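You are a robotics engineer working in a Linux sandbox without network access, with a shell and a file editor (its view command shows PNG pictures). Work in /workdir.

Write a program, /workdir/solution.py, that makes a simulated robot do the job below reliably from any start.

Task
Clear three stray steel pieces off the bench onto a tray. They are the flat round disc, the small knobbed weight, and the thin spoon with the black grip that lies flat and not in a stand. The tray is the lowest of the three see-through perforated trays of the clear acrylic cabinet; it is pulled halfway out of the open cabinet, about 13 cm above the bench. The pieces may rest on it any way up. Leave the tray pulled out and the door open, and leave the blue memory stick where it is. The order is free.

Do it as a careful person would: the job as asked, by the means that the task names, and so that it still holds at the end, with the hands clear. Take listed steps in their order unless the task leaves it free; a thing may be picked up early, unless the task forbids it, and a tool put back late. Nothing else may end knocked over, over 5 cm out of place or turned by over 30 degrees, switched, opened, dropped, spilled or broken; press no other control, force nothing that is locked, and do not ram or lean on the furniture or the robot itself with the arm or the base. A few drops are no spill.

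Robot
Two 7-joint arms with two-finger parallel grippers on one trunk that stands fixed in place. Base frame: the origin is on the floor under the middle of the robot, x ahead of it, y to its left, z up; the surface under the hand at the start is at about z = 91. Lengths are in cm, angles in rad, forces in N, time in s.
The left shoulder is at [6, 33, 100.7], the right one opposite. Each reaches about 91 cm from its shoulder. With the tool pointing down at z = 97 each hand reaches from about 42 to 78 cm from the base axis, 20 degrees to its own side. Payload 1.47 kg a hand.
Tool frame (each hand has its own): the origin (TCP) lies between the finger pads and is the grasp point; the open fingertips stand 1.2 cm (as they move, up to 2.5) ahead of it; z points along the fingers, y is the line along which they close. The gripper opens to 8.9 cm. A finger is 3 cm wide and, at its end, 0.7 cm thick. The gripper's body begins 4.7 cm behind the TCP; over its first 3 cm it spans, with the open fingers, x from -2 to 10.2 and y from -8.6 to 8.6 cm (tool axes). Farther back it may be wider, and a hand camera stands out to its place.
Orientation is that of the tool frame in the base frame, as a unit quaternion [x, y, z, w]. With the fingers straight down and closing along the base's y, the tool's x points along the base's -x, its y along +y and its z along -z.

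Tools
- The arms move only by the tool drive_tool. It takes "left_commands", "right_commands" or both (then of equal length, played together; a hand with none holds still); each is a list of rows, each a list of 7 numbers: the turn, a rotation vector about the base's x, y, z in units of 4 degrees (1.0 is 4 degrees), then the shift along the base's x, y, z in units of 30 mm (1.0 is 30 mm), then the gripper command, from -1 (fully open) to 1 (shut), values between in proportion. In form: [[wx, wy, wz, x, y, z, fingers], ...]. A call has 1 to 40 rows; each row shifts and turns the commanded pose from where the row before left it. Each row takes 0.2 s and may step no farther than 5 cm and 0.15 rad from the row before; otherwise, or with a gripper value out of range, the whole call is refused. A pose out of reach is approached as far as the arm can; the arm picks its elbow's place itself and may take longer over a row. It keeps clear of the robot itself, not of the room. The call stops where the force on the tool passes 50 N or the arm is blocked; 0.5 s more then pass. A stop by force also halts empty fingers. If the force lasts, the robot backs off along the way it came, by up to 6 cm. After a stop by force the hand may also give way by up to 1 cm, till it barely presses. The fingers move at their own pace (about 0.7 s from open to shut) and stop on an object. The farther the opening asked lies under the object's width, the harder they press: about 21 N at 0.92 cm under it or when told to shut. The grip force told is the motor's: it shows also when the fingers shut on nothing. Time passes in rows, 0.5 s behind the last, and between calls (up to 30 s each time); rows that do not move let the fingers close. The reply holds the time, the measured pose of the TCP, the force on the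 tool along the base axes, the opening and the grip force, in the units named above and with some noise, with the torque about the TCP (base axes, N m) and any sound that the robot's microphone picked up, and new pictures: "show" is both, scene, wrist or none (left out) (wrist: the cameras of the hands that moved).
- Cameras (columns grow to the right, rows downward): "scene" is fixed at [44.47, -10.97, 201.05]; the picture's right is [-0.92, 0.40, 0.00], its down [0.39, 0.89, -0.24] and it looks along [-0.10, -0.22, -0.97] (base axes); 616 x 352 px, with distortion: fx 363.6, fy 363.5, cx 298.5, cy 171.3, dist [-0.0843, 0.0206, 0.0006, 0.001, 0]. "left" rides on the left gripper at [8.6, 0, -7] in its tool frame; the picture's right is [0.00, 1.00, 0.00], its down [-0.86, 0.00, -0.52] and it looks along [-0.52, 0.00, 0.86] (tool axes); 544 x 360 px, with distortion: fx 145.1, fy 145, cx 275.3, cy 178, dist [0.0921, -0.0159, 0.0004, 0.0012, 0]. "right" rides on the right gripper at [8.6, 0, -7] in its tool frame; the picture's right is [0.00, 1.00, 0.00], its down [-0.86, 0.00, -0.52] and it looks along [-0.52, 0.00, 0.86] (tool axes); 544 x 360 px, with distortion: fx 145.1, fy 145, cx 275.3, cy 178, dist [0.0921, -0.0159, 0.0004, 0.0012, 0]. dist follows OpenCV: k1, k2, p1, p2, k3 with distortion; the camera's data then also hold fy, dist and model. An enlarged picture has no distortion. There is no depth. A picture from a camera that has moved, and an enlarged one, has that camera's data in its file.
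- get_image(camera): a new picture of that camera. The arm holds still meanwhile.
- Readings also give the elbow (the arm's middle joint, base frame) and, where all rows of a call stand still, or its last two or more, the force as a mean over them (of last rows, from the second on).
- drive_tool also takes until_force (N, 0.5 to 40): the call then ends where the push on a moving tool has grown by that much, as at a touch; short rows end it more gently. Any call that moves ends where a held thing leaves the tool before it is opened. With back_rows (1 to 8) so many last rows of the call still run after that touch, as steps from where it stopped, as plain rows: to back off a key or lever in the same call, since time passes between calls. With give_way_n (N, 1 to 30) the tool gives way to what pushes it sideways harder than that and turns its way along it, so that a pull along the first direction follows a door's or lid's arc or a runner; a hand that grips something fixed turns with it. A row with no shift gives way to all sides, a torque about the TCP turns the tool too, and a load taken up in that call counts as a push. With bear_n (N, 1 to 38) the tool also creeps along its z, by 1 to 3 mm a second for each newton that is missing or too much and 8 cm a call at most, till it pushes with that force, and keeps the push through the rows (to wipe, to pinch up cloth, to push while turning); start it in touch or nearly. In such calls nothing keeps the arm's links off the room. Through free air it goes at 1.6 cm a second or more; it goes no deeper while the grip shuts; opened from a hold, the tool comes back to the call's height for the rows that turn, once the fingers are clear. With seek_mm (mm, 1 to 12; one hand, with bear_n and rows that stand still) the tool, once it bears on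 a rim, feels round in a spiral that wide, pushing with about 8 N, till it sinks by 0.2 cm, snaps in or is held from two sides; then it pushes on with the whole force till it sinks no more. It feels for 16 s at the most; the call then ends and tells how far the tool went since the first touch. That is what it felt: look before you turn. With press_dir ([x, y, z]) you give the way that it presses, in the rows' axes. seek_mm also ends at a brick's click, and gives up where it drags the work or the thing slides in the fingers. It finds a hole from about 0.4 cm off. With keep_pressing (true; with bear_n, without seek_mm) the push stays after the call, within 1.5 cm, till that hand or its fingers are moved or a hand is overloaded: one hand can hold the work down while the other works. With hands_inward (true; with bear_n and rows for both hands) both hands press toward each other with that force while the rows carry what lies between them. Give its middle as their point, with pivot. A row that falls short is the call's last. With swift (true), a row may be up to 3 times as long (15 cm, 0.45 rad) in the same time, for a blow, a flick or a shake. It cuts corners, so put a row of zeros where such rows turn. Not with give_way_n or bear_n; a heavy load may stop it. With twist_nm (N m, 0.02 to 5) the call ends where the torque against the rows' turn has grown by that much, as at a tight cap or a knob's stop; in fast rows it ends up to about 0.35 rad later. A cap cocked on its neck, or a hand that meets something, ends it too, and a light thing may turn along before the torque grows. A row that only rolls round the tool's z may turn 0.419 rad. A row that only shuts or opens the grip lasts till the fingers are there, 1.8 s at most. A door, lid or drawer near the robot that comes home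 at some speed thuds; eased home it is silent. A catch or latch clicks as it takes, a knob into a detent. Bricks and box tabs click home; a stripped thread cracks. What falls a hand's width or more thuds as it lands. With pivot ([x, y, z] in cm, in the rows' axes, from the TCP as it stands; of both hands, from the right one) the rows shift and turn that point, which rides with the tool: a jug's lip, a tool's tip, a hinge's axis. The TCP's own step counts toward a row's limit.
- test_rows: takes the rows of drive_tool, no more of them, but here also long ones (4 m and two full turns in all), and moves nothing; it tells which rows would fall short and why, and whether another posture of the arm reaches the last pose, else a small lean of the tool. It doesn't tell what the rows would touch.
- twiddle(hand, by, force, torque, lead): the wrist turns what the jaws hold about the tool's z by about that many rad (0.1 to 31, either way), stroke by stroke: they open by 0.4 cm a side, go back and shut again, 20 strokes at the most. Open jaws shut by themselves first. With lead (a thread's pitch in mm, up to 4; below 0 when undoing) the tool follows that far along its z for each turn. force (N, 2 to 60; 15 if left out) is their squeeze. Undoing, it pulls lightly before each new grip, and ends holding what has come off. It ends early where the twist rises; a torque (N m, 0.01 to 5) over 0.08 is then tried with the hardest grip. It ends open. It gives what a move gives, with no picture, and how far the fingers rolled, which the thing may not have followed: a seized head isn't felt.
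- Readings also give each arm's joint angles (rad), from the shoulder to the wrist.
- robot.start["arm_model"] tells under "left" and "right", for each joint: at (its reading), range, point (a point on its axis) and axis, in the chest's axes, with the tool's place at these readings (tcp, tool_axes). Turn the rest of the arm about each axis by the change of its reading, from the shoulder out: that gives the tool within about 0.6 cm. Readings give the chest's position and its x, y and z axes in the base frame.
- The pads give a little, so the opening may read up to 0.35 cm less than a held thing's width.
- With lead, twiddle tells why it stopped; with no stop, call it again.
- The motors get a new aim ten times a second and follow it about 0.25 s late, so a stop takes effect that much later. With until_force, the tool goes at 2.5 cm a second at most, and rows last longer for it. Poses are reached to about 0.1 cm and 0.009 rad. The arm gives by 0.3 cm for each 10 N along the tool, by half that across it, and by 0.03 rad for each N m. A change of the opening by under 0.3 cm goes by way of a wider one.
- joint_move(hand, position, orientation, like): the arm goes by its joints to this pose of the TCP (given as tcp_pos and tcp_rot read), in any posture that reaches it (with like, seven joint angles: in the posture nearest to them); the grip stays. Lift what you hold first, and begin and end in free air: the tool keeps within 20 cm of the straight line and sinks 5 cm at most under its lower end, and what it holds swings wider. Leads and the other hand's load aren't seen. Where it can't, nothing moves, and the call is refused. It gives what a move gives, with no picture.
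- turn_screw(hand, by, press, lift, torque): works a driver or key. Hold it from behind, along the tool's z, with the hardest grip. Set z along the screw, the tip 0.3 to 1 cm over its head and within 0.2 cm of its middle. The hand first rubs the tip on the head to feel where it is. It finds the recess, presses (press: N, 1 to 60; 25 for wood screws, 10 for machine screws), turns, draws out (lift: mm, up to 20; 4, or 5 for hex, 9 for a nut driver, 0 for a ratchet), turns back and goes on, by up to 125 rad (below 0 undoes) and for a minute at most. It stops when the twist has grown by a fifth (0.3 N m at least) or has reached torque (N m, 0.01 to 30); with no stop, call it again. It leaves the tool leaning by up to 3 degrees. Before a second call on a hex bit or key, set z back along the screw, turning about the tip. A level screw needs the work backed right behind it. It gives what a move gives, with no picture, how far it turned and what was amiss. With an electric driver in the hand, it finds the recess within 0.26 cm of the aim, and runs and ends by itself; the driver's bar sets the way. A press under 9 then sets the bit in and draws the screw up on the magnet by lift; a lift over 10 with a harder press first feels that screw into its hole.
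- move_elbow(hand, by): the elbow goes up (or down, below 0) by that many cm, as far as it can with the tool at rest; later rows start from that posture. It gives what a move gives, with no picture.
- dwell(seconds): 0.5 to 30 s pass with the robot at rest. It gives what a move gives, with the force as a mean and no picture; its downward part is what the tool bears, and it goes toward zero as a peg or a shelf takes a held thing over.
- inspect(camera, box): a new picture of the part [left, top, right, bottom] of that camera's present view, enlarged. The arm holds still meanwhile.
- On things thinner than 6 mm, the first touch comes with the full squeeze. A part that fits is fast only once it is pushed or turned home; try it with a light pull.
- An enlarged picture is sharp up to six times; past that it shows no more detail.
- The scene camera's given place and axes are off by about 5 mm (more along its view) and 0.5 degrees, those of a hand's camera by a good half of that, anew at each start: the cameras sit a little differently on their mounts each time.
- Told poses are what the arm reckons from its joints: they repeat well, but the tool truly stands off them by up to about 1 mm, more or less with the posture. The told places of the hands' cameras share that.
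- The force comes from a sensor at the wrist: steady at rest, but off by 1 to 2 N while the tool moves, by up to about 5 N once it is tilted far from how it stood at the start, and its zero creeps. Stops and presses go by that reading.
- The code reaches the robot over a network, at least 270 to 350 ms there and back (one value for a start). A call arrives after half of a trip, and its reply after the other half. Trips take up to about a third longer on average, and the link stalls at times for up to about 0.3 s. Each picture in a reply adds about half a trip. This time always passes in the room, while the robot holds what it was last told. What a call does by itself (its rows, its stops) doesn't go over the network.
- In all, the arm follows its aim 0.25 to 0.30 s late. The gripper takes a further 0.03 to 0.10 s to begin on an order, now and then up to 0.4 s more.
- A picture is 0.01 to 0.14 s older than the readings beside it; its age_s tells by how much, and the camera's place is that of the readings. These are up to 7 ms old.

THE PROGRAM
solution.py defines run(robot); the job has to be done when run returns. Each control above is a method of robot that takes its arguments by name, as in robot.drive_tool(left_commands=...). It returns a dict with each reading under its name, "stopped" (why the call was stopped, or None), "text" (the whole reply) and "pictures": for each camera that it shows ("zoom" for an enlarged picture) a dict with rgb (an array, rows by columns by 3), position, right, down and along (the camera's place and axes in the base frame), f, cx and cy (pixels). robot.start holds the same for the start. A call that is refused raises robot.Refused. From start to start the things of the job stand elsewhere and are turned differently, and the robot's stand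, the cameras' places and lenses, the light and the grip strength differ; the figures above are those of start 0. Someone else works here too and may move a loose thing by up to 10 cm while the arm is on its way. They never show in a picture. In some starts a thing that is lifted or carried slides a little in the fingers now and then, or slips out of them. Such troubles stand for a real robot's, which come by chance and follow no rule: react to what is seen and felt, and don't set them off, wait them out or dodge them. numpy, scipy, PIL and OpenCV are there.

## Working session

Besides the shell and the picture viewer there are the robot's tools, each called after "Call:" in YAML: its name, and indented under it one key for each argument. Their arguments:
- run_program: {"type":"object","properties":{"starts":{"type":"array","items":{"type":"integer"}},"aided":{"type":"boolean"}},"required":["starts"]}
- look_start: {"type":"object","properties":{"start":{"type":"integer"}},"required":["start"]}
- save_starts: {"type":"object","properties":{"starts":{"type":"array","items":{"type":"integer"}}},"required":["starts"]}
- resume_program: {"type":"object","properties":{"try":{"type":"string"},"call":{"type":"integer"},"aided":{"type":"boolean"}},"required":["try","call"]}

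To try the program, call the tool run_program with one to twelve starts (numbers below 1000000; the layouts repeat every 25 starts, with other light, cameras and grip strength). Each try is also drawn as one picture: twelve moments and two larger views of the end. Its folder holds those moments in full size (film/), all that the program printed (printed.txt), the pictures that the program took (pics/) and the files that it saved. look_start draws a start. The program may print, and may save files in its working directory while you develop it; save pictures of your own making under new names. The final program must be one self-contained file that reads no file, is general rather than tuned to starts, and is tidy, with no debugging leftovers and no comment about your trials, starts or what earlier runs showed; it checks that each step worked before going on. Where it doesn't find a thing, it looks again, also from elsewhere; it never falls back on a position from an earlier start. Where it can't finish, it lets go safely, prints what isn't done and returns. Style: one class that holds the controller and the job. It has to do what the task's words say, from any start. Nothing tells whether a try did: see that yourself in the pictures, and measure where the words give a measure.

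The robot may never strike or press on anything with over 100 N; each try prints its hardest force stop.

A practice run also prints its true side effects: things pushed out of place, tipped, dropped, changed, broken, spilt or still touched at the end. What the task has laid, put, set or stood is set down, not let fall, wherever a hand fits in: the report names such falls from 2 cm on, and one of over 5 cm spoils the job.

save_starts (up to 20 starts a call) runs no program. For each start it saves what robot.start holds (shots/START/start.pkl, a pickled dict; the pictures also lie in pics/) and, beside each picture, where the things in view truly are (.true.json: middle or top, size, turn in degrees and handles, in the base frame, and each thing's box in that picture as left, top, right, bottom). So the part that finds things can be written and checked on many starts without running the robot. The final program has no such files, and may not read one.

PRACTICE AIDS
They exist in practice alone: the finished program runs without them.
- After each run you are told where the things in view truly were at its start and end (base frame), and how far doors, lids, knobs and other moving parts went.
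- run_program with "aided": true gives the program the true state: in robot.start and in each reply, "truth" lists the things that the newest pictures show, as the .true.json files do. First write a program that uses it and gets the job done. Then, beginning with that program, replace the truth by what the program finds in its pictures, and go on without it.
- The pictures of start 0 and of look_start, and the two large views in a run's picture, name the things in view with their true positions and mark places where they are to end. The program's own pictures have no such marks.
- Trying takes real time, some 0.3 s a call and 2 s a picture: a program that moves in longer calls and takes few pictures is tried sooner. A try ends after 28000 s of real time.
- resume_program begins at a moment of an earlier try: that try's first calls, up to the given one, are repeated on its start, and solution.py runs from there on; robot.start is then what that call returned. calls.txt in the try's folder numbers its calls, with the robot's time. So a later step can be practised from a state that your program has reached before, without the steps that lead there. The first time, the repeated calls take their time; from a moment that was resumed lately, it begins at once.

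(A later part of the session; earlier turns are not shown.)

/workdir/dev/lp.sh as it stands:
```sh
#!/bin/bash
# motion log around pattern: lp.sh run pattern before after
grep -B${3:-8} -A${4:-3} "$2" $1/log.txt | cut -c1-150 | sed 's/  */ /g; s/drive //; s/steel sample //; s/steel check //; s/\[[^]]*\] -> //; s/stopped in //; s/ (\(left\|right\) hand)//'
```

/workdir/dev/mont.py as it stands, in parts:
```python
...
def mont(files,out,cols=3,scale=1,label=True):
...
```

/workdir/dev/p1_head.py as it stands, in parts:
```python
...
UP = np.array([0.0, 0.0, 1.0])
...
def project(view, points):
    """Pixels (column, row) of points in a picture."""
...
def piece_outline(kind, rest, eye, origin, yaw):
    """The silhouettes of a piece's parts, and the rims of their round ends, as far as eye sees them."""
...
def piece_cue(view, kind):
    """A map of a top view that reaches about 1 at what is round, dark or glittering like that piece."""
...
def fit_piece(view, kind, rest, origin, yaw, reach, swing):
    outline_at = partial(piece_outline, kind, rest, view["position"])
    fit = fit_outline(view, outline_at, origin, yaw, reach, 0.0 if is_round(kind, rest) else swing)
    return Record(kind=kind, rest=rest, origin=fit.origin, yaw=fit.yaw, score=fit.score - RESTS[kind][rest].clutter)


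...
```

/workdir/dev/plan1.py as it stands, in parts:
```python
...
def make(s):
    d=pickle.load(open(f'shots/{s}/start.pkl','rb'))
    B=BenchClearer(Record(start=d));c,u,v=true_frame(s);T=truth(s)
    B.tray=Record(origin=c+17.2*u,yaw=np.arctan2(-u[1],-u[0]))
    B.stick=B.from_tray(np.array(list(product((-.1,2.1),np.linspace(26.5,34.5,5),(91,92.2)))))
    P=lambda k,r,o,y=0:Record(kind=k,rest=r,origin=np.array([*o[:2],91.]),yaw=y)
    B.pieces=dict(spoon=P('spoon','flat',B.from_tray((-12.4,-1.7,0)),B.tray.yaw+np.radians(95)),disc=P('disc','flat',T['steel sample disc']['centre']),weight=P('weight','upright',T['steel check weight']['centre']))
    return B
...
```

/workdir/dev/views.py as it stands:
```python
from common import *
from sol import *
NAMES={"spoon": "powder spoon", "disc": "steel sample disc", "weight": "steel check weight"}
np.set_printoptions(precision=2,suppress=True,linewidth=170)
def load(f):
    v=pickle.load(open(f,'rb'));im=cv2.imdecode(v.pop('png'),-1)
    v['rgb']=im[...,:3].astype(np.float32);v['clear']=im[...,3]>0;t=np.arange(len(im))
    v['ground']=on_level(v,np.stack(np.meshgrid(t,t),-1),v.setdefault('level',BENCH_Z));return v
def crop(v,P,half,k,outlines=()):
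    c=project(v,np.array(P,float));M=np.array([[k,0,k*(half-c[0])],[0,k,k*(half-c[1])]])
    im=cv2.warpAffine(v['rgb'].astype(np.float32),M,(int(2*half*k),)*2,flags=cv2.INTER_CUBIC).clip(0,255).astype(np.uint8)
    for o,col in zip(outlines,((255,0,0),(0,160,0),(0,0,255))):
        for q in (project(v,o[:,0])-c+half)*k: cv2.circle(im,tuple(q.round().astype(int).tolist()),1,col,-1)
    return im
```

```bash
cd /workdir && for s in 7 8 11 16 19; do echo == $s; dev/lp.sh runs/013_start$s "#.*held thing" 2 3 | grep -v "TROUBLE\|joint" | cut -c1-80; done
```

```text
== 7
 #112 t262.4 l 6 5 [61.43 38.33 93.67 -1.57 0.78] F [0.7, 0.8, 0.7] w 7.85 
 #113 t264.5 l 3 [61.42 38.33 93.69 -1.57 0.78] F [0.9, 1.2, 0.3] w 4.92 
 #114 t267.9 l 21 8 [61.33 41.36 97.36 -1.57 0.79] F [0.5, 0.8, 0.8] w 0.0 row 1
 ~ disc [61.4, 39.5, 91.4] 0 156.0
 #115 t272.4 l 18 8 [ 61.31 46.71 103.31 -1.57 0.79] F [0.6, 0.9, 0.1] w 0.0 
== 8
 #108 t272.9 l 22 8 [ 55.34 17.3 102.12 0. 0.52] F [0.0, 0.1, -0.5] w 4.82 
 ~ disc [55.4, 17.3, 99.4] 0 113.0
 #109 t275.0 l 6 [ 60.02 9.97 102.27 -0.18 0.52] F [-0.3, -0.3, 0.2] w 0.0 row 6
 ~ disc [55.6, 1.5, 91.6] 174 -165.0
 #110 t280.4 l 22 8 [ 55.64 10.66 110.81 -0.18 0.52] F [0.2, 0.0, 0.5] w 0.0 
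== 11
 #59 t115.8 l 5 5 [60.38 -2. 93.51 -1.83 0.96] F [0.0, 0.3, 0.3] w 7.79 
 #60 t118.2 l 3 [60.37 -1.99 93.55 -1.83 0.96] F [0.0, 0.3, 0.4] w 4.9 
 #61 t121.7 l 21 8 [61.26 1.66 97.04 -1.83 0.96] F [0.1, 0.0, 0.5] w 0.0 row 14:
 ~ disc [60.6, -0.8, 91.4] 0 -167.0
 #62 t126.8 l 21 8 [ 63.33 9.01 102.96 -1.83 0.96] F [-0.1, 0.1, 0.3] w 0.0 
== 16
 #60 t123.9 l 5 5 [65.69 18.2 93.62 -0.27 0.79] F [0.3, -0.1, 0.0] w 7.8 
 #61 t126.5 l 3 [65.72 18.3 93.74 -0.26 0.79] F [0.2, 0.3, 2.3] w 4.91 
 #62 t129.8 l 21 8 [62.68 18.89 97.25 -0.27 0.78] F [0.2, -0.1, 0.2] w 0.0 row 1
 ~ disc [64.8, 18.4, 91.4] 0 47.0
 #63 t135.1 l 22 8 [ 56.7 20.63 104.34 -0.27 0.78] F [0.3, 0.0, -0.4] w 0.0 
--
 #109 t252.6 l 5 5 [64.33 18.58 93.71 -0.52 0.78] F [0.5, -0.1, -0.1] w 7.85 
 #110 t254.9 l 3 [64.34 18.58 93.74 -0.52 0.78] F [0.4, -0.2, -0.2] w 4.91 
 #111 t258.3 l 21 8 [61.6 20.18 97.49 -0.53 0.78] F [0.5, -0.1, 0.1] w 0.0 row 1
 ~ disc [63.3, 19.3, 91.4] 0 47.0
 #112 t263.5 l 22 8 [ 56.14 23.39 104.68 -0.53 0.78] F [0.7, 0.0, -0.4] w 0.0 
== 19
 #42 t81.8 l 21 8 [ 66.04 36.2 101.1 -0.78 0.79] F [0.3, 0.3, -0.6] w 2.15 
 ~ weight [66.8, 35.5, 98.5] 0 -110.0
 #43 t85.5 l 10 [ 69.42 17.2 101.22 -0.71 0.78] F [-0.3, 0.6, 0.6] w 0.0 row 10:
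 ~ weight [70.7, 21.6, 92.1] 90 -173.0
 ~ blue memory stick [73.7, 24.3, 91.5] 0 -89.0
```

```bash
cd /workdir/dev && export OMP_NUM_THREADS=1 OPENBLAS_NUM_THREADS=1 && for d in ../runs/01[123]*; do echo -n "${d:8} "; grep -o "stick.*" $d/log.txt | grep -v "\->" | head -1; done | sed 's/  */ /g' | tr '\n' ';'; cat > /tmp/l.py <<'E'
import sys;sys.path.insert(0,'/workdir/dev')
from plan2 import *
from views import load,crop
B=make(19);ims=[]
for n in (5,6,7,8,10):
    v=load('runs/013_start19/view%02da.pkl'%n);c=np.array([70.7,21.6,91])
    fits=[fit_piece(v,'weight','lying',c,y,1.2,np.pi/4) for y in np.arange(4)*np.pi/2];p=max(fits,key=lambda p:p.score)
    cue=piece_cue(v,'weight');x,y=project(v,c+UP).astype(int)
    print(n,[round(f.score,2) for f in fits],p.origin,int(np.degrees(p.yaw)),'up %.2f'%fit_piece(v,'weight','upright',c,0,1.2,0).score,'cue %.2f'%cue[max(y-15,0):y+15,x-15:x+15].max())
    ims+=[crop(v,c+UP,70,2),crop(v,c+UP,35,4,[piece_outline('weight','lying',v['position'],p.origin,p.yaw)])]
print(v['truth']['blue memory stick'])
mont(ims[::2]+ims[1::2],'/tmp/a.png',5)
E
python3 /tmp/l.py
```

```text
011_start0 stick [ 0.82 31.02];011_start1 stick [ 0.79 31.16];011_start15 stick [ 0.3 30.9];011_start17 stick [ 0.68 30.86];011_start21 stick [ 0.84 31. ];011_start9 stick [ 0.87 30.98];012_start1 stick [ 0.82 31.16];012_start10 stick [ 1.03 30.94];012_start13 stick [ 0.93 30.64];012_start17 stick [ 0.64 30.87];012_start18 stick [ 0.92 30.34];012_start2 stick [ 0.68 31.22];012_start21 stick [ 0.92 31.03];012_start3 stick [ 0.57 30.73];013_start11 stick [ 0.82 30.94];013_start12 stick [ 0.63 30.86];013_start14 stick [ 0.81 30.8 ];013_start16 stick [ 0.69 30.55];013_start19 stick [ 0.53 30.83];013_start2 stick [ 0.69 31.16];013_start4 stick [ 0.68 30.99];013_start5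 stick [ 0.78 31.12];013_start7 stick [ 0.53 30.89];013_start8 stick [ 0.82 31.01];5 [-0.01, -0.07, -0.06, -0.12] [69.34 22.07 91.  ] 1 up 0.01 cue 0.67
6 [-0.1, -0.16, -0.17, -0.11] [69.86 21.02 91.  ] 14 up -0.07 cue 1.68
7 [-0.09, 0.04, -0.08, -0.09] [70.55 21.01 91.  ] 95 up -0.08 cue 1.61
8 [-0.12, 0.11, -0.16, 0.04] [71.   21.14 91.  ] 98 up -0.04 cue 0.47
10 [-0.03, -0.12, -0.19, -0.21] [69.1  20.45 91.  ] 6 up -0.08 cue 1.67
{'name': 'blue memory stick', 'centre': [73.7, 24.3, 91.5], 'size': [6.3, 2.2, 1.1], 'yaw': -89.0, 'tilt': 0, 'foot_top_z': [91.0, 92.1]}
```

View /tmp/a.png

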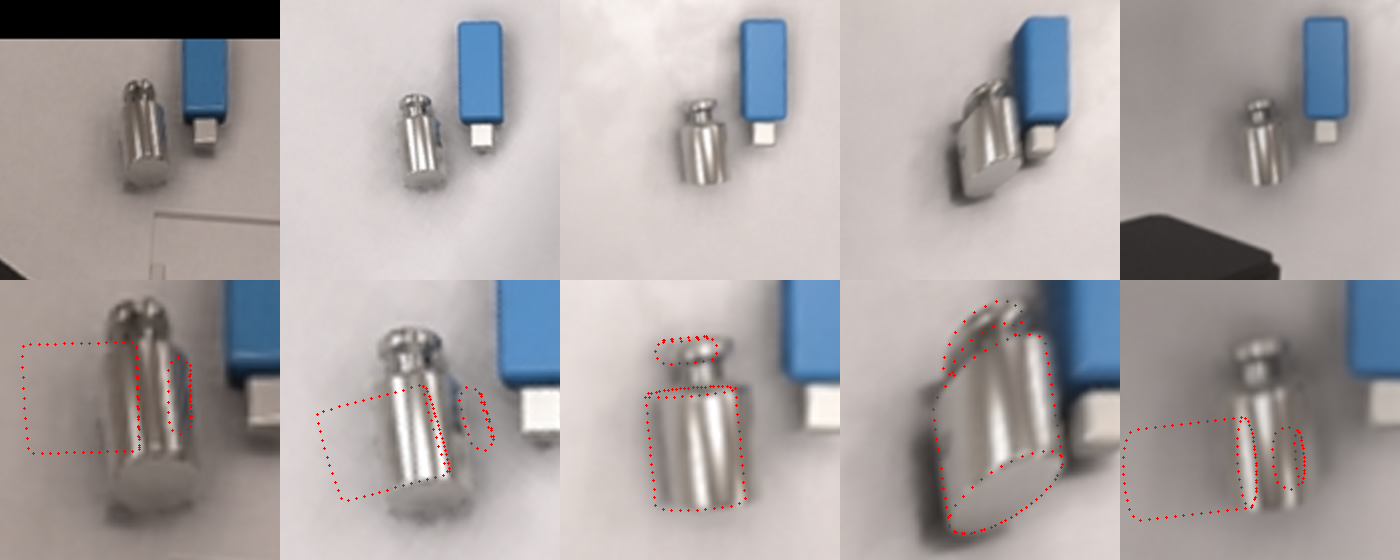

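```bash
cd /workdir && cat dev/p1_head.py
```

```text
"""Clear a steel disc, a knobbed weight and a spoon off the bench onto the pulled-out tray.

Lengths are in cm and angles in rad.  The tray frame has its origin on the floor under the
middle of the tray's front edge, x into the cabinet and y to the left.  A pose of a tool is
its TCP, its heading (where the hand camera stands out to) and its tilt (above 0 the
fingers lean toward the heading, with the camera on top), so the pads always stand upright.
"""
from functools import cache, partial
from itertools import combinations, product
from types import SimpleNamespace as Record

import cv2
import numpy as np
from scipy.sparse.csgraph import dijkstra
from scipy.spatial.distance import cdist
from scipy.spatial.transform import Rotation

HANDS = ("left", "right")
OTHER = {"left": "right", "right": "left"}
PIECES = ("spoon", "disc", "weight")
UP = np.array([0.0, 0.0, 1.0])
LEVEL = 1 - UP

# The furniture, in the tray frame.
BENCH_Z = 91.0
TRAY_Z = BENCH_Z + 13.2
TRAY_HALF_WIDTH = 17.7
TRAY_THICKNESS = 0.4
HOLE_RADIUS = 0.55
HOLES = np.array([(x, y + 5.8 * k, TRAY_Z - TRAY_THICKNESS / 2)
                  for x, y in ((4.2, -9.65), (10.62, -12.55)) for k in range(5)])
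CABINET_FRONT = 16.2
CABINET_TOP = BENCH_Z + 51.0
CABINET_FEET = np.array([(18.2, -16.5, BENCH_Z + 0.5), (18.2, 16.5, BENCH_Z + 0.5)])
DOOR_FOOT = np.array([(14.6, -19.0, BENCH_Z + 0.5), (-21.4, -25.35, BENCH_Z + 0.5)])
SOLIDS = {
    "tray": ((0, -TRAY_HALF_WIDTH, TRAY_Z - TRAY_THICKNESS), (CABINET_FRONT, TRAY_HALF_WIDTH, TRAY_Z)),
    "tray lip": ((0, -16.2, TRAY_Z - 2), (0.7, 16.2, TRAY_Z)),
    "cabinet below the tray": ((CABINET_FRONT, -19, BENCH_Z), (55, 19, TRAY_Z)),
    "cabinet above the tray": ((CABINET_FRONT, -19, TRAY_Z + 9), (55, 19, CABINET_TOP)),
    "cabinet left side": ((CABINET_FRONT, 17, BENCH_Z), (55, 19, CABINET_TOP)),
    "cabinet right side": ((CABINET_FRONT, -45, BENCH_Z), (55, -17, CABINET_TOP)),
    "pillar": ((-23, -70, 0), (90, -43, 250)),
    "back of the bench": ((28, 19, BENCH_Z), (90, 150, BENCH_Z + 25)),
    "balance": ((1, 57, BENCH_Z), (28, 72, BENCH_Z + 10)),
    "balance shield": ((0, 70, BENCH_Z), (28, 150, BENCH_Z + 40)),
}
SEARCH_AREA = ((-32, -24), (27, 72))
TRAY_SEARCH_AREA = ((-1, -19), (19, 19))
TRAY_FLOOR = ((2.0, -15.5), (30, 15.5))  # where a piece's middle must be to rest safely
FREE_TRAY_AREA = ((2.6, -14.8), (24, 14.8))
TRAY_SPOTS = list(product((5.3, 7.4, 9.5, 11.7, 13.9), np.arange(-12, 13.1, 2.5), [TRAY_Z]))
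LANES = {"weight": -4.0, "disc": 3.0, "spoon": 12.0}  # side by side, filled from the door's side
# What a hand camera is aimed at to see the tray, and then the bench, and the tilt that is best for it.
LOOKOUTS = (((8, 1, TRAY_Z), 0.35), ((-8, 32, BENCH_Z + 10), 0.35), ((0, 4, BENCH_Z + 3), 1.0),
            ((-16, -2, BENCH_Z + 10), 0.35), ((12, 36, BENCH_Z + 8), 0.6), ((-16, 52, BENCH_Z + 10), 0.35))

# The pieces.  Each is a list of convex parts: "round" ones about z, as (height, radius)
# pairs, and "block" ones, as two corners.  The first part is the one to grip.
PARTS = {
    "disc": [("round", ((-0.4, 2.5), (0.4, 2.5)))],
    "weight": [("round", ((-1.4, 1.08), (1.3, 1.08))),
               ("round", ((2.05, 0.62), (2.3, 0.77), (2.58, 0.62)))],
    "spoon": [("block", ((-0.5, -1.6, -1.4), (1.2, 1.6, 1.4))),
              ("block", ((-1.2, -1.6, -1.0), (-0.5, 1.6, 1.0))),
              ("block", ((1.2, -0.14, -0.14), (11.2, 0.14, 0.14)))],
}
RIM_POINTS = 32
DISC_RIM = 0.35  # above this height the disc tapers
# The ways a piece can rest: its turn from the above (a rotation vector in quarter turns), and
# how well mere clutter can match its outline then.  A sighting's score is its lead over that.
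RESTS = {
    "disc": {"flat": Record(turn=(0, 0, 0), clutter=0.4)},
    "weight": {"upright": Record(turn=(0, 0, 0), clutter=0.28), "lying": Record(turn=(0, 1, 0), clutter=0.45)},
    "spoon": {"flat": Record(turn=(0, 0, 0), clutter=0.5), "on edge": Record(turn=(1, 0, 0), clutter=0.55)},
}
SURE_SCORE = 0.12

# The robot.
FULL_OPENING = 8.88
PAD_HALF_WIDTH = 1.5
FINGER_SPHERES = 32
UPPER_SPHERES = 10
STRETCHED_ELBOW = 0.55
JOINT_LEVERS = np.array([55, 55, 40, 45, 25, 30, 11])  # about how far a turn of each joint moves the arm
TRUNK = np.array([(-5.0, 0.0, z, 4.5) for z in range(76, 150, 5)] + [(-5.0, y, 150.0, 9.0) for y in (-7, 0, 7)])

# The handling.
TILTS = np.radians([-52, -45, -30, -15, 0, 15, 30, 45, 55, 63, 70, 75])
HEADINGS = np.radians(np.arange(-180, 180, 15))
FINGER_ROOM = 2.8  # by so much the fingers open wider than a piece
APPROACH = 9.0  # the straight way along the fingers to a piece
LIFT = 0.7  # the straight way up that comes before drawing back
HOVER = {"spoon": 4.2, "disc": 3.0, "weight": 3.0}  # a carried piece's height above the tray
EASY_COST = 1.5  # a plan this good is taken without weighing the other pieces
LOOK_DISTANCE = 20.0
ROUNDS = 6

TOP_VIEW_SCALE = 10  # pixels per cm


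def unit(vectors):
    return vectors / np.maximum(np.linalg.norm(vectors, axis=-1, keepdims=True), 1e-9)


def wrap(angle):
    return (angle + np.pi) % (2 * np.pi) - np.pi


def bearing(angle):
    """The level unit vector(s) in that direction."""
    return np.stack([np.cos(angle), np.sin(angle), np.zeros_like(angle, dtype=float)], -1)


def azimuth(vectors):
    return np.arctan2(vectors[..., 1], vectors[..., 0])


def about_z(angle):
    """The matrix (or matrices) of a turn about the vertical."""
    ahead = bearing(angle)
    return np.stack([ahead, bearing(angle + np.pi / 2), np.broadcast_to(UP, ahead.shape)], -1)


def tip_length(opening):
    """How far the fingertips stand ahead of the TCP: they swing on 5.5 cm links."""
    return np.sqrt(5.5 ** 2 - (opening / 2 - 0.9) ** 2) - 2.97


def project(view, points):
    """Pixels (column, row) of points in a picture."""
    rays = np.asarray(points) - view["position"]
    depth = np.maximum(rays @ view["along"], 1e-3)
    x, y = rays @ view["right"] / depth, rays @ view["down"] / depth
    if "dist" in view:
        k1, k2, p1, p2, k3 = view["dist"]
        r2 = np.minimum(x * x + y * y, 5.0)
        gain = 1 + r2 * (k1 + r2 * (k2 + r2 * k3))
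        x, y = (x * gain + 2 * p1 * x * y + p2 * (r2 + 2 * x * x),
                y * gain + 2 * p2 * x * y + p1 * (r2 + 2 * y * y))
    return np.stack([view["cx"] + view["f"] * x, view["cy"] + view.get("fy", view["f"]) * y], -1)


def sample(image, pixels):
    """Values of an image between its pixels; 0 outside it."""
    values = cv2.remap(image, pixels.reshape(len(pixels), -1, 2).astype(np.float32), None, cv2.INTER_LINEAR)
    return values.reshape(pixels.shape[:-1] + image.shape[2:])


def blur(image, sigma):
    return cv2.GaussianBlur(image, (0, 0), sigma)


def grey(view):
    if "grey" not in view:
        view["grey"] = view["rgb"].astype(np.float32).mean(axis=2)
    return view["grey"]


def edge_energy(view):
    """The squared gradient of the log brightness, without soft shading: its size, and a vector at twice its angle."""
    if "energy" not in view:
        image = np.log(grey(view) + 15)
        image = blur(image, 0.7) - blur(image, 4)
        x, y = (view.get("clear", 1) * cv2.Scharr(image, -1, *order) / 32 for order in ((1, 0), (0, 1)))
        view["energy"] = x * x + y * y, np.dstack([x * x - y * y, 2 * x * y])
    return view["energy"]


def edge_field(view, sigma):
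    """Edges as doubled-angle vectors, near 1 in size for all that stand out of the grain."""
    if ("edges", sigma) not in view:
        size, vectors = edge_energy(view)
        grain = max(9 * float(np.percentile(np.r_[0, size[size > 1e-12][::7]], 40)), 0.01 ** 2)
        view["edges", sigma] = blur(vectors / (blur(size, 1) + grain)[..., None], sigma)
    return view["edges", sigma]


def peaks(image, area, spacing, count):
    """Pixels (column, row) of the highest local maxima within an area."""
    rows, columns = np.nonzero(area & (image == cv2.dilate(image, np.ones((spacing, spacing)))))
    best = np.argsort(-image[rows, columns])[:count]
    return np.column_stack([columns[best], rows[best]])


def on_level(view, pixels, z):
    """Where the rays through pixels of an undistorted picture meet the height z."""
    offsets = (np.asarray(pixels, float) - (view["cx"], view["cy"])) / view["f"]
    rays = view["along"] + offsets[..., :1] * view["right"] + offsets[..., 1:] * view["down"]
    return view["position"] + rays * (z - view["position"][2]) / np.minimum(rays[..., 2:], -0.05)


def ring_response(view, radius):
    """How well a circle of that many pixels' radius is drawn round each pixel."""
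    half = int(radius) + 3
    rows, columns = np.mgrid[-half:half + 1, -half:half + 1]
    ring = np.exp(-(np.hypot(rows, columns) - radius) ** 2)
    kernel = ring / ring.sum() * np.exp(2j * np.arctan2(rows, columns))
    field = edge_field(view, 0.8)
    return cv2.filter2D(field[..., 0], -1, kernel.real) + cv2.filter2D(field[..., 1], -1, kernel.imag)


# An outline is an array (n, 2, 3): points on a thing's edges, and the edges' directions there.

def line_outline(start, end, count):
    start, end = np.asarray(start, float), np.asarray(end, float)
    points = start + (np.arange(count)[:, None] + 0.5) / count * (end - start)
    return np.stack([points, np.broadcast_to(unit(end - start), points.shape)], 1)


def circle_outline(centre, radius, count, axis=UP):
    first = unit(np.cross(axis, UP if abs(axis[2]) < 0.9 else (1.0, 0.0, 0.0)))
    angles = np.arange(count)[:, None] * 2 * np.pi / count
    spokes = np.cos(angles) * first + np.sin(angles) * np.cross(axis, first)
    return np.stack([centre + radius * spokes, np.cross(axis, spokes)], 1)


def placed(outline, origin, yaw):
    """An outline turned about the vertical and then shifted."""
    return outline @ about_z(yaw).T + np.array([origin, np.zeros(3)])


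def tray_outline(origin, yaw):
    z, half = TRAY_Z - TRAY_THICKNESS / 2, TRAY_HALF_WIDTH
    parts = [circle_outline(hole, HOLE_RADIUS, 10) for hole in HOLES]
    parts += [line_outline((0, side, z), (CABINET_FRONT - 3, side, z), 25) for side in (-half, half)]
    parts += [circle_outline(foot, 0.8, 15) for foot in CABINET_FEET]
    parts += [line_outline((0, -half, z), (0, half, z), 50), line_outline(*DOOR_FOOT, 30)]
    return placed(np.concatenate(parts), origin, yaw)


def finger_outline(opening):
    """The pads' edges that the hand camera sees against the background, in the tool frame."""
    tip, x, lines = tip_length(opening) - 0.15, PAD_HALF_WIDTH + 0.1, []
    for side in (-1, 1):
        inner, outer = side * (opening / 2 + 0.07), side * (opening / 2 + 0.69)
        lines += [line_outline((x, inner, tip - 0.1), (x, outer, tip - 0.1), 10),
                  line_outline((x - 0.4, inner, tip), (0.4 - x, inner, tip), 20),
                  line_outline((-x, inner, tip - 0.4), (-x, inner, tip - 3.5), 12),
                  line_outline((x, outer, tip - 0.3), (x, outer, tip - 1.4), 12)]
    return np.concatenate(lines)


@cache
def piece_parts(kind, rest):
    """The corners of each part of a piece that rests that way on z = 0."""
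    parts = []
    for form, numbers in PARTS[kind]:
        if form == "round":
            parts.append(np.concatenate([circle_outline(z * UP, r, RIM_POINTS)[:, 0] for z, r in numbers]))
        else:
            parts.append(np.array(list(product(*zip(*numbers)))))
    parts = [Rotation.from_rotvec(np.multiply(RESTS[kind][rest].turn, np.pi / 2)).apply(p) for p in parts]
    return [p - min(q[:, 2].min() for q in parts) * UP for p in parts]


def piece_points(piece):
    """Points spread over a piece, where it is."""
    parts = [part[::max(len(part) // 16, 1)] for part in piece_parts(piece.kind, piece.rest)]
    spines = [np.linspace(part.min(axis=0), part.max(axis=0), 7) for part in parts if np.ptp(part[:, 0]) > 6]
    return np.concatenate(parts + spines) @ about_z(piece.yaw).T + piece.origin


def middle(piece):
    points = piece_points(piece)
    return (points.min(axis=0) + points.max(axis=0)) / 2


def is_up(piece):
    """Whether a piece lies at the height of the tray."""
    return piece.origin[2] > TRAY_Z - 1


def is_same(piece, other):
    return piece.kind == other.kind and np.linalg.norm(piece.origin - other.origin) < 2.0


def is_round(kind, rest):
    """Whether a piece looks the same however it is turned about the vertical."""
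    return kind != "spoon" and rest != "lying"


def piece_outline(kind, rest, eye, origin, yaw):
    """The silhouettes of a piece's parts, and the rims of their round ends, as far as eye sees them."""
    parts = [part @ about_z(yaw).T + origin for part in piece_parts(kind, rest)]
    sight = unit(origin - eye)
    across = np.linalg.svd(sight[None])[2][1:].T * np.linalg.norm(origin - eye)

    def flat(points):
        return ((points - eye) @ across / ((points - eye) @ sight)[:, None]).astype(np.float32)

    hulls = [part[cv2.convexHull(flat(part), returnPoints=False)[:, 0]] for part in parts]
    depths = [part.mean(axis=0) @ sight for part in parts]
    outlines = []
    for (form, _), part, hull, depth in zip(PARTS[kind], parts, hulls, depths):
        rims = [part[:RIM_POINTS], part[-RIM_POINTS:]] if form == "round" else []
        covers = [flat(other) for other, far in zip(hulls, depths) if other is not hull and (far < depth or not rims)]
        for loop in [hull] + [rim for rim in rims if rim.mean(axis=0) @ sight < depth]:
            loop = np.vstack([loop, loop[0]])
            run_up = np.r_[0, np.cumsum(np.linalg.norm(np.diff(flat(loop), axis=0), axis=1))]
            count = int(np.clip(5 * run_up[-1], 12, 48))
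            marks = (np.arange(count) + 0.5) * run_up[-1] / count
            points = np.column_stack([np.interp(marks, run_up, c) for c in loop.T])
            outline = np.stack([points, unit(np.diff(loop, axis=0))[np.searchsorted(run_up, marks) - 1]], 1)
            for cover in covers:
                inward = unit(np.roll(cover, -1, axis=0) - cover) @ ((0, 1), (-1, 0))
                outline = outline[((flat(outline[:, 0])[:, None] - cover) * inward).sum(axis=2).min(axis=1) < 0.02]
            outlines.append(outline)
    return np.concatenate(outlines)


def outline_support(view, outline, shifts, sigma):
    """How clearly (-1 to 1) an outline's edges show, for each of some shifts."""
    points = outline[:, 0] + np.reshape(shifts, (-1, 1, 3))
    pixels = project(view, points)
    x, y = unit(project(view, points[0] + 0.01 * outline[:, 1]) - pixels[0]).T
    return np.einsum("spk,kp->sp", sample(edge_field(view, sigma), pixels), [y * y - x * x, -2 * x * y]).mean(axis=1)


def fit_outline(view, outline_at, origin, yaw, reach, swing=0.0):
    """Shift (level, by up to reach) and turn (by up to swing) an outline onto a picture's edges."""
    points = outline_at(origin, yaw)[:, 0]
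    pixel = np.linalg.norm(points.mean(axis=0) - view["position"]) / view["f"]
    lever = np.linalg.norm((points - origin)[:, :2], axis=1).max()
    stride = 2.0 ** np.ceil(np.log2(max(reach / pixel / 14, swing * lever / pixel / 20, 1.0)))
    while True:
        step = stride * pixel
        ticks = step * np.arange(-np.ceil(reach / step), np.ceil(reach / step) + 1)
        shifts = np.array([(x, y, 0.0) for x in ticks for y in ticks])
        turns = np.ceil(swing * lever / step)
        yaws = yaw + step / lever * np.arange(-turns, turns + 1)
        scores = np.array([outline_support(view, outline_at(origin, a), shifts, max(0.6 * stride, 0.8)) for a in yaws])
        row, column = np.unravel_index(scores.argmax(), scores.shape)
        origin, yaw = origin + shifts[column], yaws[row]
        if stride <= 0.5:
            return Record(score=float(scores.max()), origin=origin, yaw=yaw)
        reach, swing, stride = 1.4 * step, min(swing, 0.9 * step / lever), stride / 2


def top_view(whole, tiles, centre, span):
    """Join enlarged pictures from one place into one that looks straight down on the level round a centre."""
    position = whole["position"]
    height, width = tiles[0]["rgb"].shape[:2]
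    view = dict(position=position, right=np.array([1.0, 0, 0]), down=np.array([0, -1.0, 0]), along=-UP,
                f=TOP_VIEW_SCALE * (position[2] - centre[2]), cx=0.0, cy=0.0, level=centre[2])
    view["cx"], view["cy"] = span * TOP_VIEW_SCALE - project(view, centre)
    ticks = np.arange(2 * span * TOP_VIEW_SCALE)
    view["ground"] = ground = on_level(view, np.stack(np.meshgrid(ticks, ticks), -1), centre[2])
    plain = sample(grey(whole), project(whole, ground[::4, ::4]))
    total, weights = np.zeros(ground.shape, np.float32), np.zeros(ground.shape[:2], np.float32)
    for tile in tiles:
        pixels = project(dict(tile, position=position), ground)
        weight = np.clip(np.minimum(pixels - 1, (width - 2, height - 2) - pixels), 0, 40).prod(axis=-1)
        patch = sample(tile["rgb"].astype(np.float32), pixels)
        shared = (weight[::4, ::4] > 0) & (plain > 0)
        if shared.any():
            exposure = np.percentile(plain[shared], 75) / np.percentile(patch[::4, ::4][shared].mean(axis=1), 75)
            total += patch * (exposure * weight)[..., None]
            weights += weight
    view["rgb"] = total / np.maximum(weights, 1e-6)[..., None]
    view["clear"] = cv2.erode(weights, np.ones((9, 9))) > 0
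    return view


def covered_by(view, spheres):
    """The pixels of a top view that look at any of the spheres, but for the camera's own."""
    rays = unit(view["ground"][::3, ::3] - view["position"]).astype(np.float32)
    covered = np.zeros(rays.shape[:2], np.uint8)
    for *centre, radius in spheres:
        sight = np.float32(centre - view["position"])
        if sight @ sight > (radius + 3) ** 2:
            covered |= rays @ sight > np.sqrt(sight @ sight - radius ** 2)
    return cv2.resize(covered, view["clear"].shape, interpolation=cv2.INTER_NEAREST) > 0


def camera_error(view, tcp, tool, opening):
    """How far a hand camera sits off its told place, in the tool frame, judged by the fingers in view."""
    view = dict(view, grey=np.minimum(grey(view), 90))
    outline = finger_outline(opening) @ tool.T + np.array([tcp, np.zeros(3)])
    shift = np.zeros(3)
    for step, count in ((0.2, 5), (0.08, 3), (0.03, 3)):
        shifts = shift + step * np.array(list(product(range(-count, count + 1), repeat=3)))
        scores = outline_support(view, outline, shifts, max(0.8, 7 * step))
        shift = shifts[scores.argmax()]
    return -shift @ tool if scores.max() > 0.6 else np.zeros(3)


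def find_tray(view):
    """The best match of the tray in a top view, starting from the pattern of its holes."""
    response = ring_response(view, HOLE_RADIUS * TOP_VIEW_SCALE)
    yaws = np.radians(np.arange(-100.0, 100.0))
    patterns = HOLES * LEVEL @ about_z(yaws).mT
    origins = on_level(view, peaks(response, view["clear"], 15, 60), HOLES[0, 2])[:, None, None] - patterns
    holes = project(view, origins[..., None, :] + patterns[:, None])
    scores = sample(cv2.dilate(response, np.ones((5, 5))), holes).mean(axis=-1)
    fits = []
    for _ in range(20):
        best = np.unravel_index(scores.argmax(), scores.shape)
        fits.append(fit_outline(view, tray_outline, origins[best] * LEVEL, yaws[best[1]], 0.5, 0.02))
        scores[np.linalg.norm(origins - origins[best], axis=-1) < 1.5] = -1
    return max(fits, key=lambda fit: fit.score)


def piece_cue(view, kind):
    """A map of a top view that reaches about 1 at what is round, dark or glittering like that piece."""
    if kind == "disc":
        height = view["position"][2] - view["level"]
        return ring_response(view, 2.45 * TOP_VIEW_SCALE * height / (height - 0.7)) / 0.4
    if kind == "spoon":
        around = cv2.morphologyEx(blur(grey(view), 2), cv2.MORPH_CLOSE, np.ones((7 * TOP_VIEW_SCALE,) * 2))
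        return blur(view["clear"] * (1 - (grey(view) + 15) / (around + 15)), 0.7 * TOP_VIEW_SCALE) / 0.45
    size, vectors = (blur(image, 2.5) for image in edge_energy(view))
    glitter = blur(np.sqrt(np.maximum(size - np.linalg.norm(vectors, axis=2), 0)), 0.5 * TOP_VIEW_SCALE)
    return (glitter - blur(glitter, 1.5 * TOP_VIEW_SCALE)) / 0.03


def fit_piece(view, kind, rest, origin, yaw, reach, swing):
    outline_at = partial(piece_outline, kind, rest, view["position"])
    fit = fit_outline(view, outline_at, origin, yaw, reach, 0.0 if is_round(kind, rest) else swing)
    return Record(kind=kind, rest=rest, origin=fit.origin, yaw=fit.yaw, score=fit.score - RESTS[kind][rest].clutter)


def find_pieces(view, kind, area):
    """The likeliest places of a piece within an area of a top view."""
    cue, found = piece_cue(view, kind), []
    for column, row in peaks(cue, area & (cue > 0.8), 25, 5):
        fits = []
        for rest in RESTS[kind]:
            height = max(0.7, 0.65 * np.concatenate(piece_parts(kind, rest))[:, 2].max())
            origin = on_level(view, (column, row), view["level"] + height) - height * UP
            yaws = [0.0] if is_round(kind, rest) else np.arange(4) * np.pi / 2
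            fits += [fit_piece(view, kind, rest, origin, yaw, 1.2, np.pi / 4) for yaw in yaws]
        found.append(max(fits, key=lambda fit: fit.score))
    return [piece for piece in found if piece.score > 0]


def find_stick(view, area):
    """Points over the blue memory stick and its plug, or None."""
    red, green, blue = np.moveaxis(blur(view["rgb"], 1.5), 2, 0)
    coloured = area & (blue > 1.35 * red + 10) & (blue > 1.05 * green)
    for contour in cv2.findContours(coloured.astype(np.uint8), cv2.RETR_EXTERNAL, cv2.CHAIN_APPROX_SIMPLE)[0]:
        if 6 < cv2.contourArea(contour) / TOP_VIEW_SCALE ** 2 < 25:
            centre, sides, angle = cv2.minAreaRect(contour)
            along = bearing(np.radians(90 * (sides[1] > sides[0]) - angle))
            corners = np.array(list(product(np.linspace(-4, 4, 5), (-1.1, 1.1), (-0.6, 0.6))))
            return on_level(view, centre, BENCH_Z + 0.6) + corners @ [along, np.cross(UP, along), UP]
    return None
```

```bash
cd /workdir && cat dev/p2_arm.py
```

```text
def tool_axes(poses):
    """The tool's axes at a pose, as the columns of a matrix (or of several)."""
    heading, tilt = poses[..., 3], poses[..., 4]
    ahead, cos, sin = bearing(heading), np.cos(tilt)[..., None], np.sin(tilt)[..., None]
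    return np.stack([cos * ahead + sin * UP, bearing(heading - np.pi / 2), sin * ahead - cos * UP], -1)


def pose_of(tcp, axes):
    heading, tilt = np.arctan2(axes[..., 0, 1], -axes[..., 1, 1]), np.arctan2(axes[..., 2, 0], -axes[..., 2, 2])
    return np.concatenate([tcp, np.stack([heading, tilt], -1)], -1)


def shifted(poses, up=0.0, back=0.0):
    """Poses raised, and drawn back along the fingers."""
    poses = np.array(poses)
    poses[..., :3] += np.multiply.outer(up, UP) - back * tool_axes(poses)[..., 2]
    return poses


def arm_model(start, hand):
    model, chest = start["arm_model"][hand], np.array(start["chest axes"])
    axes = unit(np.array(model["axis"]) @ chest)
    points = np.vstack([model["point"], model["tcp"]]) @ chest + start["chest position"]
    column = as_spheres(points[0] + np.outer((-21, -14, -7, 0), UP), 8.0)
    return Record(at=np.array(model["at"]), range=np.array(model["range"]), axes=axes, sense=np.sign(axes[0, 2]),
                  cross=np.cross(np.eye(3), axes[:, None]), links=np.diff(points, axis=0), shoulder=points[0],
                  tool=(np.array(model["tool_axes"]) @ chest).T, column=column)


def forward(arm, angles):
    """The TCP, the tool's axes and each joint's point and axis, for postures (n, 7)."""
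    angles = np.atleast_2d(angles) - arm.at
    sin, versine = np.sin(angles)[..., None, None], (1 - np.cos(angles))[..., None, None]
    turns = np.eye(3) + sin * arm.cross + versine * (arm.cross @ arm.cross)
    for joint in range(1, 7):
        turns[:, joint] = turns[:, joint - 1] @ turns[:, joint]
    links = np.einsum("njab,jb->nja", turns, arm.links)
    ends = arm.shoulder + np.cumsum(links, axis=1)
    return Record(tcp=ends[:, 6], tool=turns[:, 6] @ arm.tool, points=ends - links,
                  axes=np.einsum("njab,jb->nja", turns, arm.axes))


def inverse(arm, angles, poses, steps, ease=1.0):
    """Move postures to poses by the least joint motion, as the robot does; also tells the misses."""
    angles, tcp, tool = np.array(angles, float), poses[:, :3], tool_axes(poses)
    for _ in range(steps):
        now = forward(arm, angles)
        miss = np.hstack([tcp - now.tcp, 30 * Rotation.from_matrix(tool @ now.tool.mT).as_rotvec()])
        jacobian = np.concatenate([np.cross(now.axes, now.tcp[:, None] - now.points), 30 * now.axes], -1)
        eased = jacobian.mT * ease
        move = (eased.mT @ np.linalg.solve(eased @ jacobian + 0.5 * np.eye(6), miss[..., None]))[..., 0]
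        angles += move / np.maximum(1, np.abs(move).max(axis=1, keepdims=True) / 0.3)
    return angles, np.linalg.norm(miss, axis=1)


def joint_room(arm, angles):
    """How far each posture is from a joint's end or from a stretched elbow."""
    room = np.minimum(angles - arm.range[:, 0], arm.range[:, 1] - angles).min(axis=-1)
    return np.minimum(room, angles[..., 3] - STRETCHED_ELBOW)


def plain_postures(arm, poses, twist=0.0):
    """Elbow-up postures for poses (n), with the upper arm twisted so, and their joint room (below 0: none)."""
    fingers = tool_axes(poses)[..., 2]
    aim = azimuth(poses[:, :3] - 25 * fingers - arm.shoulder)
    lean = np.arcsin(np.sum(fingers * bearing(aim), axis=1))
    seeds = np.column_stack(np.broadcast_arrays(aim - twist, -0.3, twist, 1.6, 0.0, 1.8 - lean, aim - poses[:, 3]))
    seeds[:, ::2] *= arm.sense
    angles, miss = inverse(arm, seeds, poses, 18, ease=(1, 1, 0.03, 1, 1, 1, 1))
    angles = wrap(angles)
    return angles, np.where(miss < 0.05, joint_room(arm, angles), -1.0)


# Bodies are arrays (..., 4) of spheres: x, y, z and radius.

@cache
def hand_spheres(opening):
    """The hand in the tool frame; the first FINGER_SPHERES are its fingers."""
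    tip, half = tip_length(opening), opening / 2
    one_side = [(x, half + 0.35, tip - z, 0.45) for x in (-1.2, 0, 1.2) for z in (0.35, 1.6, 2.8, 4.0)]
    one_side += [(x, half + 0.65, tip - z, 0.75) for x in (-0.6, 0.6) for z in (1.5, 3.0)]
    one_side += [(x, half + 1.0, tip - 4.6, 1.0) for x in (-0.7, 0.7)]
    one_side += [(0, half + 2.5, tip - 6.0, 1.4), (0, half + 3.9, tip - 7.4, 1.0)]
    one_side += [(x, y, -5.7, 1.2) for x in (-1.0, 1.0) for y in (0.8, 2.4, 4.0)]
    for z in (-7.0, -8.5, -10.0, -12.0, -14.0):
        radius = np.interp(z, (-14.5, -4.7), (3.9, 2.1))
        one_side += [(0, share * (5.5 - radius), z, radius) for share in (0.33, 1.0)]
    one_side += [(0, 4.3, -16.3, 1.3), (-5.1, 1.2, -8.45, 0.5), (-5.1, 1.2, -11.4, 0.5)]
    one_side += [(x, 0.9, z, 0.6) for x, z in ((9.38, -7.0), (10.3, -8.36), (7.98, -7.83), (8.92, -9.2))]
    spheres = [(x, side * y, z, r) for x, y, z, r in one_side for side in (-1, 1)]
    spheres += [(0, 0, z, 4.1) for z in (-16.5, -19.5, -22.5, -25.5)]
    return np.array(spheres + [(-3.7, 0, -9.9, 1.85), (6.0, 0, -10.3, 1.2), (9.15, 0, -8.1, 1.4)])


def as_spheres(points, radius):
    return np.concatenate([points, np.broadcast_to(radius, points.shape[:-1] + (1,))], -1)


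def moved(spheres, origins, axes):
    """A body at poses (...): (..., spheres, 4)."""
    return as_spheres(spheres[..., :3] @ axes.mT + origins[..., None, :], spheres[..., 3:])


def lowest(spheres):
    return (spheres[..., 2] - spheres[..., 3]).min(axis=-1)


def arm_spheres(arm, angles):
    """The links in postures (n): (n, spheres, 4).  The first UPPER_SPHERES reach to the elbow."""
    now = forward(arm, angles)
    shoulder, upper, elbow, wrist = (now.points[:, k] for k in (1, 2, 3, 4))
    back = -arm.sense * now.axes[:, 4]
    spheres = [(shoulder + share * (upper - shoulder), 5.5) for share in (0.45, 0.65)]
    joints = [(0.77 * shoulder + 0.23 * upper, 1), (elbow, 3),
              (0.5 * elbow + 0.35 * upper + 0.15 * shoulder, 3), ((elbow + wrist + 23 * back) / 2, 3)]
    spheres += [(point + side * now.axes[:, joint], 5.5) for point, joint in joints for side in (-4, 4)]
    spheres += [(wrist + length * back, 5.0) for length in (23, 18, 13)]
    spheres += [(wrist + length * back + side * now.axes[:, 5], 4.8) for length in (6, 0) for side in (-3, 3)]
    return np.stack([as_spheres(centres, radius) for centres, radius in spheres], 1)


def whole_arm_spheres(arm, angles, opening=FULL_OPENING):
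    now = forward(arm, angles)
    return np.concatenate([arm_spheres(arm, angles), moved(hand_spheres(opening), now.tcp, now.tool)], 1)


def box(origin, yaw, low, high):
    """An upright box between two corners of a turned frame: centre, half sizes and yaw."""
    low, high = np.asarray(low, float), np.asarray(high, float)
    return np.r_[origin + about_z(yaw) @ (low + high) / 2, (high - low) / 2, yaw]


def box_round(points):
    """The smallest upright box round some points."""
    (x, y), (length, width), angle = cv2.minAreaRect(points[:, :2].astype(np.float32))
    low, high = points[:, 2].min(), points[:, 2].max()
    return np.array([x, y, (low + high) / 2, length / 2, width / 2, (high - low) / 2, np.radians(angle)])


def clearance(spheres, boxes):
    """The least gap between each body (..., spheres, 4) and any of the boxes."""
    gap = np.full(spheres.shape[:-2], np.inf)
    for item in boxes:
        beyond = np.abs((spheres[..., :3] - item[:3]) @ about_z(item[6])) - item[3:6]
        distance = np.sqrt(np.einsum("...i,...i", *[np.maximum(beyond, 0)] * 2))
        gap = np.minimum(gap, (distance - spheres[..., 3]).min(axis=-1))
    return gap


def separation(spheres, others):
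    """The least gap between each body (..., spheres, 4) and one other body."""
    distance = cdist(spheres[..., :3].reshape(-1, 3), others[:, :3]) - others[:, 3]
    return (distance.min(axis=1).reshape(spheres.shape[:-1]) - spheres[..., 3]).min(axis=-1)


def shortfall(value, least, wanted):
    """A cost that is 0 from the wanted value up, 1 at the least value and endless below that."""
    return np.where(value < least, np.inf, (np.maximum(wanted - value, 0) / (wanted - least)) ** 2)


def grip_width(piece):
    return np.ptp(piece_parts(piece.kind, piece.rest)[0][:, 1])


def grasp_poses(piece):
    """Poses at which the pads hold a piece as low as the hand's body allows."""
    width = grip_width(piece)
    top = DISC_RIM if piece.kind == "disc" else piece_parts(piece.kind, piece.rest)[0][:, 2].max()
    pad = np.array(list(product(np.linspace(-1, 1, 16) * PAD_HALF_WIDTH, [0], tip_length(width) - np.arange(12) / 5)))
    headings = HEADINGS if is_round(piece.kind, piece.rest) else wrap(piece.yaw + np.array([0, np.pi]))
    poses = []
    for tilt in TILTS:
        axes = tool_axes(np.array([0, 0, 0, 0, tilt]))
        ahead, _, above = axes @ pad.T
        body = moved(hand_spheres(width)[FINGER_SPHERES:], np.zeros(3), axes)
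        height = max(0.14 * top - 0.08 - above.min(), 0.4 - lowest(body))
        if height + above.min() < 0.65 * top:
            offset = ahead[height + above < top].mean()
            poses += [(*(piece.origin + height * UP - offset * bearing(a)), a, tilt) for a in headings]
    return np.array(poses)
```

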